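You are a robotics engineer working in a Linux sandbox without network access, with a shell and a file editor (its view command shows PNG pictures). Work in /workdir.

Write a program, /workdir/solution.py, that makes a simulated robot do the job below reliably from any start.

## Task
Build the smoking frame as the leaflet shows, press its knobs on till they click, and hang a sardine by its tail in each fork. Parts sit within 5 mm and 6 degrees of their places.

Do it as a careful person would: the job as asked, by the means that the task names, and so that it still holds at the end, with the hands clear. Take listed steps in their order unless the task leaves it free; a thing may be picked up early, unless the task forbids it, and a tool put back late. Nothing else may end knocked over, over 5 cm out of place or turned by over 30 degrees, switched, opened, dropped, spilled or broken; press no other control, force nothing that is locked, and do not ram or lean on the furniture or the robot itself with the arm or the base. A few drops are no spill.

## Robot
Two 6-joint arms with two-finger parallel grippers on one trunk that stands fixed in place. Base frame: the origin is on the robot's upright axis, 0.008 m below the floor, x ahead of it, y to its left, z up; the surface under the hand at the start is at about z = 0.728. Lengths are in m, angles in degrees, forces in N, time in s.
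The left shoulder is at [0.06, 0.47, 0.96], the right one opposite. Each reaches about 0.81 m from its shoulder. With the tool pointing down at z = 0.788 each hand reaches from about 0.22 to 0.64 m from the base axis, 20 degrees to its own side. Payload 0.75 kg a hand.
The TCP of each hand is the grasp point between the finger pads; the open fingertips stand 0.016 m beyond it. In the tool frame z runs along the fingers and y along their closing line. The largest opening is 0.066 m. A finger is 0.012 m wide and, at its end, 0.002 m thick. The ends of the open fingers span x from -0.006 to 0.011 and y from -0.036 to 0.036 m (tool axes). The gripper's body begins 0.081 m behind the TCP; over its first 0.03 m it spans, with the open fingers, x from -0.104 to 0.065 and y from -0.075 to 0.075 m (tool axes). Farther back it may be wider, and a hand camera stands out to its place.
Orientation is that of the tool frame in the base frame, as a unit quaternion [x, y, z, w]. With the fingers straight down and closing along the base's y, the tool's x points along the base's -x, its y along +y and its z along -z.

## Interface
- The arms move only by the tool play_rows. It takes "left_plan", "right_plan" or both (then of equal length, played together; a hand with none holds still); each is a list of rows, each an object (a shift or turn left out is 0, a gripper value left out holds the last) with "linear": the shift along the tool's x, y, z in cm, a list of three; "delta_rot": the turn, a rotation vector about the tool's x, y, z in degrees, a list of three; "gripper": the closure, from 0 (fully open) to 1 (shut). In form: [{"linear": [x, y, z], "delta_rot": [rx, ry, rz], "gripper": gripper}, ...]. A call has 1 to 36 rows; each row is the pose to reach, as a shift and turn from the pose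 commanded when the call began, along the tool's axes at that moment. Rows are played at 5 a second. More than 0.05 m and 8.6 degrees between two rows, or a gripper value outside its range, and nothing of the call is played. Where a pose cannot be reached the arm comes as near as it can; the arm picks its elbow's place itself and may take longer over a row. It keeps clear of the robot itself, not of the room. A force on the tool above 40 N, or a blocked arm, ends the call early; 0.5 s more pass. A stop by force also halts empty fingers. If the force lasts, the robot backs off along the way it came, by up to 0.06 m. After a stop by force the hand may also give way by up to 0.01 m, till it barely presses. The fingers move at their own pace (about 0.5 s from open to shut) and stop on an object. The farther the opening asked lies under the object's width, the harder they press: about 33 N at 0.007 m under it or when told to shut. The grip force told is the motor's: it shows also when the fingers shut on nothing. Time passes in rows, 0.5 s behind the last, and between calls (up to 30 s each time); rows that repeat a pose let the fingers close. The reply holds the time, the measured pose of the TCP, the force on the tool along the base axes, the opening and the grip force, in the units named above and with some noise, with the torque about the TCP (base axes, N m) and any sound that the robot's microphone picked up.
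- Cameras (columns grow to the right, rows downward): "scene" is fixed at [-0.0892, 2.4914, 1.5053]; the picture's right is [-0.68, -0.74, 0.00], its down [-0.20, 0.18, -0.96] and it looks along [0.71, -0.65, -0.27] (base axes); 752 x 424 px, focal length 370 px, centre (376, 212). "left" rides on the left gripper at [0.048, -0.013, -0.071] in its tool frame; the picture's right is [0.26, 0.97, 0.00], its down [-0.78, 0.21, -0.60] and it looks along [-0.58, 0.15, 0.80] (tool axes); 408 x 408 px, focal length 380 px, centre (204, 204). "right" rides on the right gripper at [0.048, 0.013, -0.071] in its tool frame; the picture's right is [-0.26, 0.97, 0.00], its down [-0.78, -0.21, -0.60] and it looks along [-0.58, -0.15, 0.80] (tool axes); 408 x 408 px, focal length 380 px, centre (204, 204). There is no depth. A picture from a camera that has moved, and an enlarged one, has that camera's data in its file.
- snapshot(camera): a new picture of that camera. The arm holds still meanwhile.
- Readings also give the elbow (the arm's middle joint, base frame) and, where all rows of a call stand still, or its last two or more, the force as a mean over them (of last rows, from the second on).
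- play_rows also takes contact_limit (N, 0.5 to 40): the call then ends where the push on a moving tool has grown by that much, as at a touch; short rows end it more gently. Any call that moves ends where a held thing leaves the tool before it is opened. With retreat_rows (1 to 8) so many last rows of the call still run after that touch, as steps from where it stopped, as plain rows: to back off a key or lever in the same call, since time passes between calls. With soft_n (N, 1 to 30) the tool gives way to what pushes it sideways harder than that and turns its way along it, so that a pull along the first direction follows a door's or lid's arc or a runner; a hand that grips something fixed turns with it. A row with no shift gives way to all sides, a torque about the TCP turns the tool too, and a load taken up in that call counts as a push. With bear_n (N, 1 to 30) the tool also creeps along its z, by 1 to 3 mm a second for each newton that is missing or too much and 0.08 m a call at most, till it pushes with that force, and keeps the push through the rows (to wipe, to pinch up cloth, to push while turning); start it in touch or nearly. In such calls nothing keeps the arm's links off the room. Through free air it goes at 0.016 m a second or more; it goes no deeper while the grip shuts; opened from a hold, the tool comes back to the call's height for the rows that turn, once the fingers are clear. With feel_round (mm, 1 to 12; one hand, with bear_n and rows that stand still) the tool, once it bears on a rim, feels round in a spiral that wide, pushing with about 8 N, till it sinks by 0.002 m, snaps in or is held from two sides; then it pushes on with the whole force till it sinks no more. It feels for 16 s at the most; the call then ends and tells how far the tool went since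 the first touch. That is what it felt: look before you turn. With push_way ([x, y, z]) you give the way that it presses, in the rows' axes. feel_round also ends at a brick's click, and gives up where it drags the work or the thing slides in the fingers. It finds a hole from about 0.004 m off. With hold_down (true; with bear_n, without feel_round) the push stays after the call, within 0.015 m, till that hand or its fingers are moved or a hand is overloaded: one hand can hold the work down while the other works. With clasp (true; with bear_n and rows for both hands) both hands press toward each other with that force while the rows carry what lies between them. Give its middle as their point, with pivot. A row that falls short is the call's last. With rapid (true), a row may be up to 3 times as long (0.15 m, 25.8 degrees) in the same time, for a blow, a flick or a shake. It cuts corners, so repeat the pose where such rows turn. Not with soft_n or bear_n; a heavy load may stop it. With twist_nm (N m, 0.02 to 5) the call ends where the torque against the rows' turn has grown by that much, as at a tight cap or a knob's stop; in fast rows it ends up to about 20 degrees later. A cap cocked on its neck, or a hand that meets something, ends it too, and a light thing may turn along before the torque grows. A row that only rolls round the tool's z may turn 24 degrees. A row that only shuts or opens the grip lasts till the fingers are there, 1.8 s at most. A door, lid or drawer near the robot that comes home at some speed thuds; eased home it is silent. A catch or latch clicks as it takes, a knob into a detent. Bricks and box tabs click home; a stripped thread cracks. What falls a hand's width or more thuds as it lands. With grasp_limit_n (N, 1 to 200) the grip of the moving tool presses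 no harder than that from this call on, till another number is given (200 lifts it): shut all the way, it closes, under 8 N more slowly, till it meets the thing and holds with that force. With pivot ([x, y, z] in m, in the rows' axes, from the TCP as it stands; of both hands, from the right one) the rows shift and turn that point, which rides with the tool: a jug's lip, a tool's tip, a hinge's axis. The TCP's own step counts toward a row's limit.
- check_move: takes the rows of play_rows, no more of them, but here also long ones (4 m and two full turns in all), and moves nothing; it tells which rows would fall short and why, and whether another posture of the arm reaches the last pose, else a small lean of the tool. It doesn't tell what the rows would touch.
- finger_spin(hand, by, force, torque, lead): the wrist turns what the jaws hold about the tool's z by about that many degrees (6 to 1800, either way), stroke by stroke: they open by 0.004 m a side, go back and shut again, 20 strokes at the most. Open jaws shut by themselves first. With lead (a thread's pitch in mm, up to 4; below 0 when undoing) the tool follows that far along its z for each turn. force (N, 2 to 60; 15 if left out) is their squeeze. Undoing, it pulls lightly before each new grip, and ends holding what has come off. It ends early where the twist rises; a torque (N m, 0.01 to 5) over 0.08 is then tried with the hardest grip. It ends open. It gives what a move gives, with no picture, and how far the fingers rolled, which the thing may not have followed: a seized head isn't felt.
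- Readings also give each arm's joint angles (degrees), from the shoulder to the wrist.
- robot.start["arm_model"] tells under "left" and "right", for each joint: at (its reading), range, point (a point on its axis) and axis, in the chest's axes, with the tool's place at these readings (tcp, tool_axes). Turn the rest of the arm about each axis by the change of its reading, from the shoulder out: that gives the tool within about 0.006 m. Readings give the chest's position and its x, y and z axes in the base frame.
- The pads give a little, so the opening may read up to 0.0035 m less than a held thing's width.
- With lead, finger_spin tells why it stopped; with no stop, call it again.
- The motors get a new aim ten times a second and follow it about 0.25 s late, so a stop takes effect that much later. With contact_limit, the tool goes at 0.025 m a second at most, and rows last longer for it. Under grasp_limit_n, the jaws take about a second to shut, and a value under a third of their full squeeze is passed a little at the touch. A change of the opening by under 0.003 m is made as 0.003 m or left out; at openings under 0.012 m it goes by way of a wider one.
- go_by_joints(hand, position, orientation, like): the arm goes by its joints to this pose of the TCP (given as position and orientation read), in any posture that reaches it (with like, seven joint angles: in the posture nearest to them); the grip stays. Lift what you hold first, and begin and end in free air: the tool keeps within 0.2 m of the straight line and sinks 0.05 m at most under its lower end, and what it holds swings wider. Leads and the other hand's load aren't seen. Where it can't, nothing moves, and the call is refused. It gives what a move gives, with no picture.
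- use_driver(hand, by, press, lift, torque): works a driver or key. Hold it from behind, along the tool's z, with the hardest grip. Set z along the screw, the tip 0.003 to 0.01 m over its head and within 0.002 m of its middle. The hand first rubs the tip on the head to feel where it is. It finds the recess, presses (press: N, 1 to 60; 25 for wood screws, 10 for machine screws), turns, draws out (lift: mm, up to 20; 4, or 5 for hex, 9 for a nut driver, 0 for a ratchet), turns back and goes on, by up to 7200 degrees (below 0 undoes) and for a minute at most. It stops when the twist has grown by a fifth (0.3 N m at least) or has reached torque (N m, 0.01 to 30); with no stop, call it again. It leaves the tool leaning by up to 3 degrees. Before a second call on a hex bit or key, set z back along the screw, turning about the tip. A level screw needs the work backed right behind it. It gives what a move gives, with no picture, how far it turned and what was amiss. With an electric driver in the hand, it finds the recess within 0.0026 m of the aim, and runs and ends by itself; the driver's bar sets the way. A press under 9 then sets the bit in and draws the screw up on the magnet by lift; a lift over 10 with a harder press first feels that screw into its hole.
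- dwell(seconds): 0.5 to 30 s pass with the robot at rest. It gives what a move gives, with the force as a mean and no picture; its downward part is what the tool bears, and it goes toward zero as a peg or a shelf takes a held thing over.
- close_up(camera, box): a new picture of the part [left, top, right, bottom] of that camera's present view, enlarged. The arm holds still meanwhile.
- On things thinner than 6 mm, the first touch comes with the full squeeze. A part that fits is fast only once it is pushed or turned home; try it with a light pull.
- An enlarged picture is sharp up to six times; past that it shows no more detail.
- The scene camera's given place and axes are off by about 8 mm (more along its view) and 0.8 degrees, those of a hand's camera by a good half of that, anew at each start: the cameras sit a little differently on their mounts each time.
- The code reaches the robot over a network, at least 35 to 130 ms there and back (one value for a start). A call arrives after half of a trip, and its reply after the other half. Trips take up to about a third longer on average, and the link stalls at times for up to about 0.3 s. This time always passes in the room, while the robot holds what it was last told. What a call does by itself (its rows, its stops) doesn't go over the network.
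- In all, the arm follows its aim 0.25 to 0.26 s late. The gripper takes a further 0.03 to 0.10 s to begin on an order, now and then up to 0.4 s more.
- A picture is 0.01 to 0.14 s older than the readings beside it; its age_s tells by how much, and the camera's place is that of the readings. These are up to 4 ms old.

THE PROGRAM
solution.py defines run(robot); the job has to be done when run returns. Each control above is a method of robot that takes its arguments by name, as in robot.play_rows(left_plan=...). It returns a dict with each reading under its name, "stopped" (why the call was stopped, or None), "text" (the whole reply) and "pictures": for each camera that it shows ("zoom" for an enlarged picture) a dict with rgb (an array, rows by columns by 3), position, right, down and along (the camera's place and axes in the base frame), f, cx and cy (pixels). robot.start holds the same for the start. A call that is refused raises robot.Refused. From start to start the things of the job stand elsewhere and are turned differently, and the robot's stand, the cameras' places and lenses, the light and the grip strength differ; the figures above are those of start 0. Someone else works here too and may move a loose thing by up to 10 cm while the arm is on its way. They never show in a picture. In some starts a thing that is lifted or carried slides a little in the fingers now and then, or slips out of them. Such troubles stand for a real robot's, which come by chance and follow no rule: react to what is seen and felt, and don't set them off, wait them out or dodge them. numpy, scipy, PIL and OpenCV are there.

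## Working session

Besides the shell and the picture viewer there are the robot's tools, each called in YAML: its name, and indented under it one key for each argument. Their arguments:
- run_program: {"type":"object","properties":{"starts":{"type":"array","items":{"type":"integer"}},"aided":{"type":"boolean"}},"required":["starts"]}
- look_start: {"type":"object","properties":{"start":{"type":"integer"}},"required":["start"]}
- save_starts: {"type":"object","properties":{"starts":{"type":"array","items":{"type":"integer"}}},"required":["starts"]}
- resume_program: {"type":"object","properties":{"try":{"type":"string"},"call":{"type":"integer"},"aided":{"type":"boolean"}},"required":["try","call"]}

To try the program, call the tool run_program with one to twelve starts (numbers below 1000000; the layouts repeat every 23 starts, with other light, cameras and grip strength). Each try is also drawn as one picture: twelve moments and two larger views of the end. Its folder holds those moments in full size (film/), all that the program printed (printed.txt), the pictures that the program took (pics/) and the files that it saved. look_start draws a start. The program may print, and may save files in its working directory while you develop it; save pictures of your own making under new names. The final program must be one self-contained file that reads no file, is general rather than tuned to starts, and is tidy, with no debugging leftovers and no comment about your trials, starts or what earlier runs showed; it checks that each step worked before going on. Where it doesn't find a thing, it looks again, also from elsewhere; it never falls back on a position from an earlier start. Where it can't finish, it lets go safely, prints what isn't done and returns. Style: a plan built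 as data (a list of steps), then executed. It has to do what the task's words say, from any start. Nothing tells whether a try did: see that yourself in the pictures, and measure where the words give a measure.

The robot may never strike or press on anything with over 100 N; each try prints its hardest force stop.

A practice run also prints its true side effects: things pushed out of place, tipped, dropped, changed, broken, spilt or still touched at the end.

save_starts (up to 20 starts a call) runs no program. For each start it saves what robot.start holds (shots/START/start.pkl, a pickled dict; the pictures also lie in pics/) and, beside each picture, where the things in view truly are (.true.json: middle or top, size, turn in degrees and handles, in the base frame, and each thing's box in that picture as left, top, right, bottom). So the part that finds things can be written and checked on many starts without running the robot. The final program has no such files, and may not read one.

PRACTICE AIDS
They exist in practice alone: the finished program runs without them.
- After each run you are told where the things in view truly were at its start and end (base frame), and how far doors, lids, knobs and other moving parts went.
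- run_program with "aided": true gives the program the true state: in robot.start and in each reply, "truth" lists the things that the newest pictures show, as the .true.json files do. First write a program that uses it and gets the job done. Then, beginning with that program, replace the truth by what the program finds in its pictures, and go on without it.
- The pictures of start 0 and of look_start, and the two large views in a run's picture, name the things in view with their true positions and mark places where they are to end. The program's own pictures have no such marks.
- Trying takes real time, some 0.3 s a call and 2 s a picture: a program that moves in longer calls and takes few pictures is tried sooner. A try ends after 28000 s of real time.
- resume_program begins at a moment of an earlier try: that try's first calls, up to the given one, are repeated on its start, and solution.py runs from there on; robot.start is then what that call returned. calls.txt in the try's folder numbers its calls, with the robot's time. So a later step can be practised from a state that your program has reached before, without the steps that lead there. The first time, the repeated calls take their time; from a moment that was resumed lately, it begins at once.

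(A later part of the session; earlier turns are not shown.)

```bash
cd /workdir && cat src/c_parts.py src/d_arm.py
```

```text
# ---------------------------------------------------------------------------
# The kinds of things and the ways to grip them, in millimetres
# ---------------------------------------------------------------------------

SOCKET_X, SOCKET_Y, SOCKET_TOP, PLATE_TOP = 190.0, 32.0, 36.6, 7.0
SEAT_X, SEAT_Y = 86.0, -10.5
POST_LENGTH, COLLAR, BAR_HEIGHT, KNOB_HEIGHT, TROUGH_HEIGHT = 235.0, 210.0, 8.0, 31.0, 24.0
FORKS = (-145, -87, -29, 29, 87, 145)
NECK = 63.4
GIRTH = [(-93.5, 2), (-88, 6.7), (-78, 11.3), (-62, 15.1), (-44, 17.3), (-26, 17.7), (-8, 17.1),
         (12, 14.8), (32, 10.9), (48, 7.2), (NECK, 3.4)]
SPINS = [spin(EZ, a) for a in range(0, 360, 20)]
CORNERS = ((1, 1), (-1, 1), (-1, -1), (1, -1))


def rounded(half_x, half_y, radius, z):
    return [(x * (half_x - radius) + radius * math.cos(a), y * (half_y - radius) + radius * math.sin(a), z)
            for k, (x, y) in enumerate(CORNERS) for a in (k + np.linspace(0, 1, 5)) * math.pi / 2]


def base_shape():
    """Origin under the plate's middle; x runs along it and the sockets stand on the +y side."""
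    s = Shape()
    s.box((-209.4, -54.4, 0), (209.4, 54.4, PLATE_TOP))
    s.path([(x * 209.4, y * 54.4, PLATE_TOP) for x, y in CORNERS], closed=True)
    for side in (1, -1):
        s.turned([(11, PLATE_TOP), (11, SOCKET_TOP), (7.4, SOCKET_TOP)], range(3), at=(side * SOCKET_X, SOCKET_Y))
        rim = [[(side * SEAT_X + x * half_x, SEAT_Y + y * half_y, PLATE_TOP + rise) for x, y in CORNERS]
               for half_x, half_y, rise in ((82, 29.2, 0), (83.8, 30.8, 6), (83.8, 30.8, 0))]
        for loop in rim:
            s.path(loop, closed=True)
        for k in range(4):
            s.solid([loop[j] for loop in rim for j in (k - 1, k)])
    return s


def post_shape():
    """Origin under the foot; z runs up to the pin."""
    s = Shape()
    s.turned([(4.9, 0), (6, 1.7), (6, COLLAR - 4), (10, COLLAR - 4), (10, COLLAR), (4, COLLAR),
              (4, POST_LENGTH - 4.4), (1.6, POST_LENGTH)], rings=(0, 3, 4, 7))
    return s


def knob_shape():
    """Origin under the hole; z runs up to the head."""
    s = Shape()
    s.turned([(12, 0), (12, 18), (14, 21), (14, 27), (10, KNOB_HEIGHT)], rings=(0, 2, 3, 4))
    return s


def trough_shape():
    """Origin under its middle; x runs along it."""
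    s = Shape()
    s.path(rounded(80, 27, 6, TROUGH_HEIGHT), closed=True)
    s.path(rounded(78.8, 25.8, 5, TROUGH_HEIGHT), closed=True)
    s.solid(rounded(80, 27, 6, TROUGH_HEIGHT)[::2] + rounded(78, 25, 6, 0)[::2])
    return s


def bar_shape():
    """Origin under the middle of the line through the eyes; the forks point to -y."""
    s = Shape()
    s.box((-181, -8, 0), (181, 8, BAR_HEIGHT))
    for y, z in itertools.product((-8, 8), (0, BAR_HEIGHT)):
        s.path([(-181, y, z), (181, y, z)])
    for x in (-SOCKET_X, SOCKET_X):
        s.turned([(4.4, 0), (12, 0), (12, BAR_HEIGHT), (4.4, BAR_HEIGHT)], range(4), at=(x, 0))
    for x, side in itertools.product(FORKS, (1, -1)):
        s.cone((x + side * 7.4, -8, 4.5), (x + side * 7.4, -44, 8.3), 1.8, 1.8, solid=False)
        s.cone((x + side * 7.4, -44, 8.3), (x + side * 12.8, -55, 9.6), 1.8, 1.8, solid=False)
    return s


def sardine_shape():
    """Origin in its middle; x runs to the tail and z through its flanks."""
    s = Shape()
    for (a, radius_a), (b, radius_b) in zip(GIRTH, GIRTH[1:]):
        s.cone((a, 0, 0), (b, 0, 0), radius_a, radius_b, flat=0.53)
    s.path([(NECK, 3.4, 0), (93.5, 17.3, 0), (80, 0, 0), (93.5, -17.3, 0), (NECK, -3.4, 0)])
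    return s


def slab_shape(half_x, half_y, height):
    s = Shape()
    s.path([(x * half_x, y * half_y, height) for x, y in CORNERS], closed=True)
    return s


def finger_shape(side):
    """One finger in the tool's frame, with the gripper shut."""
    s = Shape()
    tip = np.array([(8.2, 1.5, 16), (8.2, 0, 16), (-1.9, 0, 16), (-1.9, 1.5, 16)]) * (1, side, 1)
    waist = np.array([(17.5, 24, -33), (17.5, 5, -33), (-19.8, 5, -33), (-19.8, 24, -33)]) * (1, side, 1)
    root = np.array([(x, y, z) for x in (29, -30) for y in (7.5, 28) for z in (-50, -66)]) * (1, side, 1)
    s.solid([tip, waist])
    s.solid(np.vstack([waist, root]))
    s.path([(tip[0] + waist[0]) / 2, tip[0], tip[1], tip[2], waist[2]])
    return s


def hand_shape():
    """The gripper without its fingers, in the tool's frame."""
    s = Shape()
    for low, high in (((-33, -76, -118), (30, 76, -81)), ((-22, -62, -81), (20, 62, -62)),
                      ((-104, -26, -150), (-55, 26, -84)), ((25, -28, -100), (66, 28, -66)),
                      ((-58, -40, -230), (40, 40, -118))):
        s.box(low, high)
    return s


Grip = collections.namedtuple("Grip", "tool width opening cost")


def grips(point, way, across, width, depth, leans, room=10, cost=0.0):
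    """Grips on a point from a way that leans about the closing line; the tips pass it by depth."""
    return [Grip(pose(vec(*point) * MM, axes_zy(rot(across * lean * DEG) @ way, across * flip))
                 @ pose(vec(-2.5, 0, depth - 16) * MM),
                 width * MM, min(width + 2 * room, 66) * MM, cost + (lean / 45) ** 2)
            for lean in leans for flip in (1, -1)]


def both_ways(*values):
    return sorted({sign * value for value in values for sign in (1, -1)})


def post_grips():
    return [grip for T in SPINS for z, cost in ((120, 0), (145, 1), (90, 1.5))
            for grip in grips((0, 0, z), -T[:3, 0], T[:3, 1], 12, 7, both_ways(0, 15, 30, 42), room=7, cost=cost)]


def knob_grips():
    return [grip for T in SPINS[:9] for z, leans in ((24, (0, 15, 30, 40, 50, 70, 90)), (19, (125,)))
            for grip in grips((0, 0, z), -EZ, T[:3, 1], 28, 10, both_ways(*leans), room=8)]


def trough_grips():
    return [grip for x in both_ways(0, 20, 40)
            for grip in grips((x, 0, 18), -EZ, EY, 54, 6, both_ways(0, 15, 30, 40, 48), cost=(x / 20) ** 2)]


def bar_grips():
    """Across the bar's middle, or across the two prongs of a fork."""
    found = grips((0, 0, 4), -EZ, EY, 16, 5, both_ways(0, 15, 30, 40), room=7)
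    for x, (y, z) in itertools.product(FORKS, ((-19, 5.6), (-33, 7.1))):
        found += grips((x, y, z), -EZ, EX, 18.4, 6, both_ways(0, 15, 30, 42, 54), room=6, cost=(x / 65) ** 2 + (y / 25) ** 2)
    return found


def sardine_grips():
    return [grip for way in (EZ, -EZ) for x, cost in ((-20, 0), (-35, 0.5), (0, 1))
            for grip in grips((x, 0, 0), way, EY, 2 * np.interp(x, *zip(*GIRTH)), 5.5,
                              both_ways(0, 10, 20, 30, 42, 52), room=7, cost=cost)]


def beads(a, b, radius):
    """Balls along a line."""
    return [(*p, radius) for p in np.linspace(a, b, 2 + int(norm(vec(*a) - b) / max(1.5 * radius, 12)))]


class Kind:
    """Boxes cover a thing as an obstacle and balls as a load; squeeze is the grip it bears (N).

    Rests are the poses in which it lies on a flat top, and sway is how far it may be turned out of
    them (degrees). Turns leave it as it was.
    """

    def __init__(self, name, shape, boxes, balls=(), grips=(), squeeze=200,
                 rests=(np.eye(4),), sway=(0.5, 0.5, 3), turns=(np.eye(4),)):
        self.name, self.shape, self.boxes, self.grips, self.squeeze = name, shape, boxes, grips, squeeze
        self.rests, self.sway, self.turns = rests, sway, turns
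        self.balls = np.array(balls, float).reshape(-1, 4) * MM


BASE = Kind("base", base_shape(),
            [((-210, -55, 0), (210, 55, PLATE_TOP))]
            + [((x - 11, SOCKET_Y - 11, 0), (x + 11, SOCKET_Y + 11, SOCKET_TOP)) for x in both_ways(SOCKET_X)],
            [(x, y, PLATE_TOP, 0) for x in (-210, 210) for y in (-55, 55)] + [(0, 0, PLATE_TOP, 0)]
            + [(x, SOCKET_Y, SOCKET_TOP - 11, 11) for x in both_ways(SOCKET_X)])
POST = Kind("post", post_shape(),
            [((-6, -6, 0), (6, 6, POST_LENGTH)), ((-10, -10, COLLAR - 4), (10, 10, COLLAR))],
            beads((0, 0, 6), (0, 0, POST_LENGTH - 6), 6) + [(0, 0, COLLAR - 2, 10)], post_grips(),
            rests=[offset(-POST_LENGTH / 2, 0, 8) @ spin(EY, 90)], sway=(2, 2, 0), turns=SPINS)
TROUGH = Kind("trough", trough_shape(), [((-80, -27, 0), (80, 27, TROUGH_HEIGHT))],
              beads((-69, -16, 12), (69, -16, 12), 13) + beads((-69, 16, 12), (69, 16, 12), 13), trough_grips(),
              sway=(2, 1, 3), turns=SPINS[::9])
BAR = Kind("fork bar", bar_shape(),
           [((-202, -12, 0), (202, 12, BAR_HEIGHT))] + [((x - 14, -56, 2), (x + 14, 0, 11)) for x in FORKS],
           beads((-194, 0, 5), (194, 0, 5), 8) + [(x + d, -50, 8, 6) for x in FORKS for d in (-10, 10)], bar_grips(),
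           sway=(5, 1, 2))
KNOB = Kind("knob", knob_shape(), [((-14, -14, 0), (14, 14, KNOB_HEIGHT))],
            [(0, 0, 12, 14), (0, 0, 20, 15)], knob_grips(),
            rests=[np.eye(4), offset(-15, 0, 12) @ spin(EY, 84.6), offset(z=KNOB_HEIGHT) @ spin(EY, 180)],
            sway=(3, 1, 0), turns=SPINS)
SARDINE = Kind("sardine", sardine_shape(),
               [((-94, -18, -9), (20, 18, 9)), ((20, -14, -7), (70, 14, 7)), ((70, -18, -2), (94, 18, 2))],
               [(x, y, 0, 9) for x in range(-60, 21, 20) for y in (-8, 8)] + [(-82, 0, 0, 9), (40, 0, 0, 8)]
               + [(NECK, 0, 0, 4), (91, -15, 0, 3), (91, 15, 0, 3)], sardine_grips(), squeeze=6.5,
               rests=[offset(z=9.4)], sway=(16, 4, 3), turns=[np.eye(4), spin(EX, 180)])
CRADLE = Kind("cradle", slab_shape(80, 22, 4),
              [((-80, -22, 0), (80, 22, 4))] + [((x - 8, -15, 0), (x + 8, 15, 18)) for x in (-66, 66)],
              beads((-76, 0, 2), (76, 0, 2), 2))
REST = Kind("bar rest", Shape(), [((-124, -8, 0), (124, 8, 5))] + [((x - 9, -18, 0), (x + 9, 18, 14)) for x in (-115, 115)])
BOARD = Kind("board", slab_shape(102.5, 97.5, 10), [((-103, -98, 0), (103, 98, 10))],
             [(x, y, 5, 5) for x in both_ways(0, 45, 90) for y in both_ways(0, 43, 86)])
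LEAFLET = Kind("leaflet", Shape(), [((-215, -100, 0), (215, 100, 270))])

HAND = hand_shape()
FINGERS = {side: finger_shape(side) for side in (1, -1)}
FINGER_INSIDE = [(6.8, 0.3, 14.5), (-1, 0, 14.5), (3, 0, 14.5), (-4.5, 1.2, 4), (-10, 2.7, -11), (10, 4.5, 6), (13, 11.5, -9)]
FINGER_OUTSIDE = [(7.5, -1, 18), (-2.8, -1, 17), (3, -1, 17.5), (-7.8, 0.5, 4), (-13.3, 2, -11), (12, 7.5, 6), (15, 14.5, -9)]


class Thing:
    def __init__(self, kind, where):
        self.kind, self.pose = kind, where
        self.grip, self.members = None, [self]

    def blocks(self):
        return [block(self.pose, low, high) for low, high in self.kind.boxes]

    def balls(self, where=None):
        balls = self.kind.balls
        return np.column_stack([apply(self.pose if where is None else where, balls[:, :3]), balls[:, 3]])

    def load(self):
        return self.balls(inv(self.grip.tool))

    def around(self, x, y, z, radius):
        """Points that span a ball about one of the thing's points, in millimetres."""
        return self.point(x, y, z) + np.vstack([np.eye(3), -np.eye(3)]) * radius * MM

    def extent(self, margin=15):
        """Points that span the whole thing."""
        corners = np.array(self.kind.boxes, float).reshape(-1, 3)
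        return apply(self.pose, np.array(list(itertools.product(*zip(corners.min(0) - margin, corners.max(0) + margin)))) * MM)

    def covers(self, point):
        """Whether a point lies over the thing's first box."""
        low, high = vec(*self.kind.boxes[0])[:, :2] * MM
        local = apply(inv(self.pose), point)[:2]
        return np.all((low < local) & (local < high))

    def point(self, x, y, z):
        return apply(self.pose, vec(x, y, z) * MM)

    @property
    def middle(self):
        return self.balls()[:, :3].mean(0)


# ---------------------------------------------------------------------------
# One arm: its readings, its calibration and moves that allow for soft joints
# ---------------------------------------------------------------------------

class Trouble(Exception):
    """A step did not work; it may be tried again."""


class Stopped(Trouble):
    """A move ended early."""


class Lost(Trouble):
    """A thing is not where it was expected."""

    def __init__(self, thing):
        super().__init__(f"the {thing.kind.name} is not to be seen where it was expected")
        self.thing = thing


class Arm:
    """Poses and postures here are true ones; only the rows sent are in the motors' terms."""

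    OPEN = 0.066
    STIFFNESS = vec(43, 265, 227, 78, 37, 10)   # of each joint, N m a radian
    # The arm's unknown errors, each with the size to be expected of it.
    DOUBT = np.r_[
        [4 * MM] * 3, [0.5 * DEG] * 3,        # 0: the camera's shift and turn on its mount
        vec(2, 1.5, 1.5, 4, 3, 4) * DEG,      # 6: the joints' offsets
        vec(0.05, 0.05, 0.2, 0.2) * DEG,      # 12: how the four loaded joints give under a torque
        [4 * MM] * 3, [0.4 * DEG] * 2,        # 16: the shoulder's shift and lean
        [1 * MM] * 3]                         # 21: the links' lengths and sideways offset

    def __init__(self, robot, side):
        start = robot.start
        model = start["arm_model"][side]
        self.robot, self.side = robot, side
        self.kin = self.nominal = Kinematics(model, vec(*start["chest position"]))
        self.motors = np.array(model["at"])[Kinematics.JOINTS] * DEG
        self.stated_mount = inv(self.nominal.forward(self.motors)) @ self.stated_camera(start["pictures"][side])
        self.errors = np.zeros(len(self.DOUBT))
        self.read(start)
        self.band_shift = np.zeros((2, 6))
        self.aim = self.motors + self.band(self.motors).mean(0)
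        self.command = self.nominal.forward(self.aim)
        self.command_known = False
        self.held, self.bound_for, self.way_out = None, [], []
        self.lens = self.develop(start["pictures"][side])

    @staticmethod
    def stated_camera(data):
        u, _, v = np.linalg.svd(np.column_stack([data["right"], data["down"], data["along"]]))
        return pose(data["position"], u @ v)

    def read(self, reply):
        """Take the readings over; the tool's pose sharpens the rounded joint angles."""
        q = np.array(reply[self.side + "_joint angles"])[Kinematics.JOINTS] * DEG
        T, J = self.nominal.forward(q), self.nominal.jacobian(q)
        turn = rotvec(Rotation.from_quat(reply[self.side + "_orientation"]).as_matrix() @ T[:3, :3].T)
        miss = np.r_[reply[self.side + "_position"] - T[:3, 3], turn, np.zeros(6)]
        weight = 1 / np.r_[[0.12 * MM] * 3, [0.07 * DEG] * 3, [0.03 * DEG] * 6]
        self.motors = q + np.linalg.lstsq(np.vstack([J, np.eye(6)]) * weight[:, None], miss * weight, rcond=None)[0]
        self.width = reply[self.side + "_width"]
        self.force = vec(*reply[self.side + "_wrist_force"])
        self.heard = reply["text"]

    def weight(self, q):
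        """The torque of the arm's own weight about each joint."""
        T, points, axes = self.nominal.chain(q)
        torque = np.zeros(6)
        for mass, centre, joints in ((0.8, (points[1] + points[2]) / 2, 2), (0.75, (points[2] + points[3]) / 2, 3),
                                     (0.8, apply(T, (-0.01, 0, -0.11)), 6)):
            lever = centre - points[:joints]
            torque[:joints] += 9.81 * mass * (lever[:, 0] * axes[:joints, 1] - lever[:, 1] * axes[:joints, 0])
        return torque

    def band(self, q):
        """How far each joint's aim has to be from it to move it down and up, against weight and friction."""
        torque = self.weight(q)
        sag = torque * vec(0, 0.16, 0.17, 0.7, 0.38, 0)
        friction = np.abs(torque) * 0.07 + vec(0.29, 0.21, 0.22, 0.1, 0.08, 0.27)
        return np.array([-sag - friction, -sag + friction]) * DEG + self.band_shift

    def feel_band(self, before, aims):
        """Shift the bands by how far the joints fell short of where these aims should have dragged them."""
        low, high = self.band(self.motors)
        expected = before
        for aim in aims:
            expected = np.clip(expected, aim - high, aim - low)
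        short = np.clip(expected - self.motors, -0.6 * DEG, 0.6 * DEG)
        upward = aims[-1] - self.motors > (low + high) / 2
        self.band_shift += short * np.where([~upward, upward], 0.3, 0.2)
        middle = self.band_shift.mean(0)
        self.band_shift = middle + np.clip(self.band_shift - middle, -0.1 * (high - low), 0.1 * (high - low))

    def misreading(self, motors, errors):
        return errors[6:12] + np.r_[0, errors[12:16], 0] * self.weight(motors)

    def steady(self, q):
        """Whether the arm's weight takes up the play of its shoulder."""
        return self.weight(q)[1] > 2.0

    def body(self, errors):
        return self.nominal.altered(errors[16:19], errors[19:21], errors[21:24])

    def learn(self, errors):
        self.errors, self.kin = errors, self.body(errors)

    def mount(self, errors=None):
        errors = self.errors if errors is None else errors
        return pose(self.stated_mount[:3, 3] + errors[:3], rot(errors[3:6]) @ self.stated_mount[:3, :3])

    def camera(self, motors, errors):
        return self.body(errors).forward(motors + self.misreading(motors, errors)) @ self.mount(errors)

    @property
    def q(self):
        return self.motors + self.misreading(self.motors, self.errors)

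    @property
    def tool(self):
        return self.kin.forward(self.q)

    # -- pictures

    def finger_place(self, side, width, errors=None):
        return inv(self.mount(errors)) @ pose((0, side * width / 2, 0))

    def develop(self, data):
        """The picture, whose stated place also tells the joint angles more finely than the readings."""
        picture = Picture(data, None)
        finer = self.nominal.nearest(self.stated_camera(data) @ inv(self.stated_mount), self.motors, -4 * DEG)
        if finer is not None and np.abs(finer - self.motors).max() < 3 * DEG:
            self.motors = finer
        picture.arm, picture.motors, picture.width = self, self.motors, self.width
        return self.register(picture)

    def register(self, picture):
        """Give a picture its camera's pose and the fingers' places by the present calibration."""
        picture.camera, picture.opening = self.camera(picture.motors, self.errors), None
        picture.screens = [(FINGERS[side], self.finger_place(side, picture.width), 1.2 * MM) for side in FINGERS]
        return picture

    def snapshot(self):
        return self.develop(self.robot.snapshot(camera=self.side)["pictures"][self.side])

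    def close_up(self, points, border=6):
        """An enlarged picture of the part of the view in which the points show."""
        pixels = self.lens.pixels(apply(inv(self.tool @ self.mount()), points))
        low, high = pixels.min(0) - border, pixels.max(0) + border
        full = self.lens.size.min()
        side = max((high - low).max(), full / 6)
        if side > 0.8 * full:
            return self.snapshot()
        corner = np.clip((low + high - side) / 2, 0, self.lens.size - side).astype(int)
        box = corner.tolist() + (corner + int(side)).tolist()
        return self.develop(self.robot.close_up(camera=self.side, box=box)["pictures"]["zoom"])

    # -- moves

    def send(self, aims, grip=None, free=True, **options):
        """Play the motors' aims as rows, in free air or not; returns why they were stopped, if they were."""
        before = self.motors
        for first in range(0, len(aims), 36):
            part = aims[first:first + 36]
            poses = [self.nominal.forward(aim) for aim in part]
            rows = []
            for T in poses:
                step = inv(self.command) @ T
                rows.append({"linear": (step[:3, 3] * 100).tolist(), "delta_rot": (rotvec(step) / DEG).tolist()})
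                if grip is not None:
                    rows[-1]["gripper"] = float(np.clip(1 - grip / self.OPEN, 0, 1))
            try:
                reply = self.robot.play_rows(**{self.side + "_plan": rows}, **options)
            except self.robot.Refused as refusal:
                raise Trouble(f"a move was refused: {refusal}") from refusal
            self.read(reply)
            stopped = reply["stopped"] or ("out of reach" if "out of reach" in self.heard else None)
            self.track([self.aim] + part, stopped)
            if stopped:
                return stopped
        if free:
            self.feel_band(before, aims)
        return None

    def track(self, aims, stopped):
        """Keep count of the commanded pose, from which the next rows are measured."""
        measured = self.nominal.forward(self.motors)
        self.aim = aims[-1]
        if stopped and "row's line" in stopped:
            line = [a + t * (b - a) for a, b in zip(aims, aims[1:]) for t in np.linspace(0, 1, 8)]
            self.aim = min(line, key=lambda aim: gap(self.nominal.forward(aim), measured)[0])
        elif stopped or gap(self.nominal.forward(self.aim), measured)[0] > 0.06:
            self.aim = self.motors
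        self.command = self.nominal.forward(self.aim)
        self.command_known = self.command_known and self.aim is aims[-1]

    def by_joints(self, aim):
        """In free air, command an aim absolutely; this also gets through the straight wrist."""
        T = self.nominal.forward(aim)
        try:
            reply = self.robot.go_by_joints(
                hand=self.side, position=T[:3, 3].tolist(), like=np.insert(aim / DEG, 2, 0).tolist(),
                orientation=Rotation.from_matrix(T[:3, :3]).as_quat().tolist())
        except self.robot.Refused:
            return self.send(list(np.linspace(self.aim, aim, 8)[1:]))
        self.read(reply)
        self.command_known = True
        self.track([self.aim, aim], reply["stopped"])
        return reply["stopped"]

    def go(self, postures, grip=None):
        """Go through postures in free air."""
        pace = (0.025, 5 * DEG) if self.held else ()
        for bent, run in itertools.groupby(filled([self.q] + postures), lambda q: abs(q[4]) > 12 * DEG):
            run = list(run)
            for leg in [run] if bent else np.array_split(run, 1 + len(run) // 20):
                stopped = self.follow(leg, *pace, grip=grip) if bent else self.by_joints(self.aim_for(leg[-1]))
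                if stopped:
                    raise Stopped(stopped)
        if np.abs(self.q - postures[-1]).max() > 8 * DEG:
            raise Stopped("the arm came to another posture")
        if not self.command_known:
            self.by_joints(self.aim)

    def aim_for(self, q, lead=0):
        """The aim that brings the arm to a posture, with each joint moving down (-1), up (1) or neither."""
        motors = q - self.misreading(q - self.misreading(q, self.errors), self.errors)
        low, high = self.band(motors)
        return motors + low + (high - low) * (1 + lead) / 2

    def lead(self):
        low, high = self.band(self.motors)
        return np.clip(2 * (self.aim - self.motors - low) / (high - low) - 1, -1, 1)

    def follow(self, postures, step=0.035, turn=7 * DEG, grip=None, **options):
        """Go through the postures, easing in and out, with sag and friction allowed for."""
        dense = filled([self.q] + list(postures))
        poses = [self.kin.forward(q) for q in dense]
        rows = np.cumsum([0] + [max(vec(*gap(a, b)) / (step, turn)) + 1e-9 for a, b in zip(poses, poses[1:])])
        count = math.ceil(rows[-1]) + 2
        pace = np.minimum(1, np.minimum(np.arange(count) + 1, count - np.arange(count)) / 3)
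        marks = np.r_[0, np.cumsum(pace)] / pace.sum() * rows[-1]
        path = np.column_stack([np.interp(marks, rows, dense[:, j]) for j in range(6)])
        lead, aims = self.lead(), []
        for before, q in zip(path, path[1:]):
            lead = np.clip(lead + np.clip((q - before) / (0.06 * DEG), -1.2, 1.2), -1, 1)
            aims.append(self.aim_for(q, lead))
        return self.send(aims + aims[-1:] * 2, grip, **options)

    def straight(self, poses, like=None):
        """The postures along straight lines through the poses, or None where they jump or end."""
        q = self.q if like is None else like
        postures = []
        for A, B in zip([self.kin.forward(q)] + list(poses), poses):
            count = math.ceil(max(vec(*gap(A, B)) / (0.008, 3 * DEG)) + 1e-6)
            for k in range(count):
                following = self.kin.nearest(between(A, B, (k + 1) / count), q, DEG)
                if following is None or np.abs(following - q).max() > 25 * DEG:
                    return None
                q = following
                postures.append(q)
        return postures

    def line(self, *poses, step=0.008, turn=3 * DEG, grip=None, free=True):
        postures = self.straight(poses)
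        if postures is None:
            raise Trouble("a straight move is out of reach")
        stopped = self.follow(postures, step, turn, grip, free=free)
        if stopped:
            raise Stopped(stopped)

    def settle(self, goal, slack=(1, 1, 2), twist_slack=(1, 1, 1), point=(0, 0, 0), frame=np.eye(3), tries=7):
        """Nudge single joints till the tool's point is at its goal within slack (mm, degrees)."""
        scale = 1 / np.r_[vec(*slack) * MM, vec(*twist_slack) * DEG]
        to_frame = np.kron(np.eye(2), frame.T) * scale[:, None]
        scatter = vec(0.06, 0.1, 0.14, 0.15, 0.17, 0.14) * DEG
        for attempt in range(tries + 1):
            tool, J = self.tool, self.kin.jacobian(self.q)
            J[:3] += np.cross(J[3:].T, tool[:3, :3] @ point).T
            J = to_frame @ J
            miss = to_frame @ np.r_[apply(goal, point) - apply(tool, point), rotvec(goal[:3, :3] @ tool[:3, :3].T)]
            if np.abs(miss).max() <= 1 or attempt == tries:
                break
            choices = []
            for used in map(np.array, list(itertools.product((0, 1), repeat=6))[1:]):
                move = np.linalg.solve((J * used).T @ (J * used) + np.eye(6) / (4 * DEG) ** 2, (J * used).T @ miss)
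                choices.append((np.sum((J @ move - miss) ** 2) + np.sum((J * scatter * used) ** 2), move))
            move = min(choices, key=lambda choice: choice[0])[1]
            move = move / max(1, np.abs(move).max() / (2 * DEG))
            lead = np.where(np.abs(move) > 0.02 * DEG, np.sign(move), np.clip(self.lead(), -0.4, 0.4))
            stopped = self.send([self.aim_for(self.q + move, lead)] * 3)
            if stopped:
                raise Stopped(stopped)
        return np.abs(miss).max()

    def bear(self, force, rest):
        """From the aim at rest, lean on what the tool touches with this force, and ease off again."""
        strain = self.kin.jacobian(self.q)[:3].T @ force / self.STIFFNESS
        self.send([rest + share * strain for share in (0.2, 0.4, 0.6, 0.75, 0.9, 1, 1, 1)], free=False)
        heard = self.heard
        print('   bear', force, self.force, self.tool[:3, 3], self.width)  # DEBUG
        self.send(list(np.linspace(self.aim, rest, 5)) + [rest], free=False)
        print('   rest', self.force, self.tool[:3, 3])  # DEBUG
        return heard + self.heard

    def withdraw(self):
        """Go back into free air by the way that was noted for it."""
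        way, self.way_out = self.way_out, []
        if way:
            self.line(*way, free=False)

    def holds(self):
        return 0.5 * self.held.grip.width < self.width < self.held.grip.width + 3 * MM

    def check_hold(self):
        if not self.holds():
            raise Trouble(f"the {self.held.kind.name} is not in the {self.side} hand")

    def open(self, width=OPEN):
        self.send([self.aim] * 4, width, free=False)

    def shut(self, force=200):
        self.send([self.aim] * 6, 0.0, free=False, grasp_limit_n=force)
```

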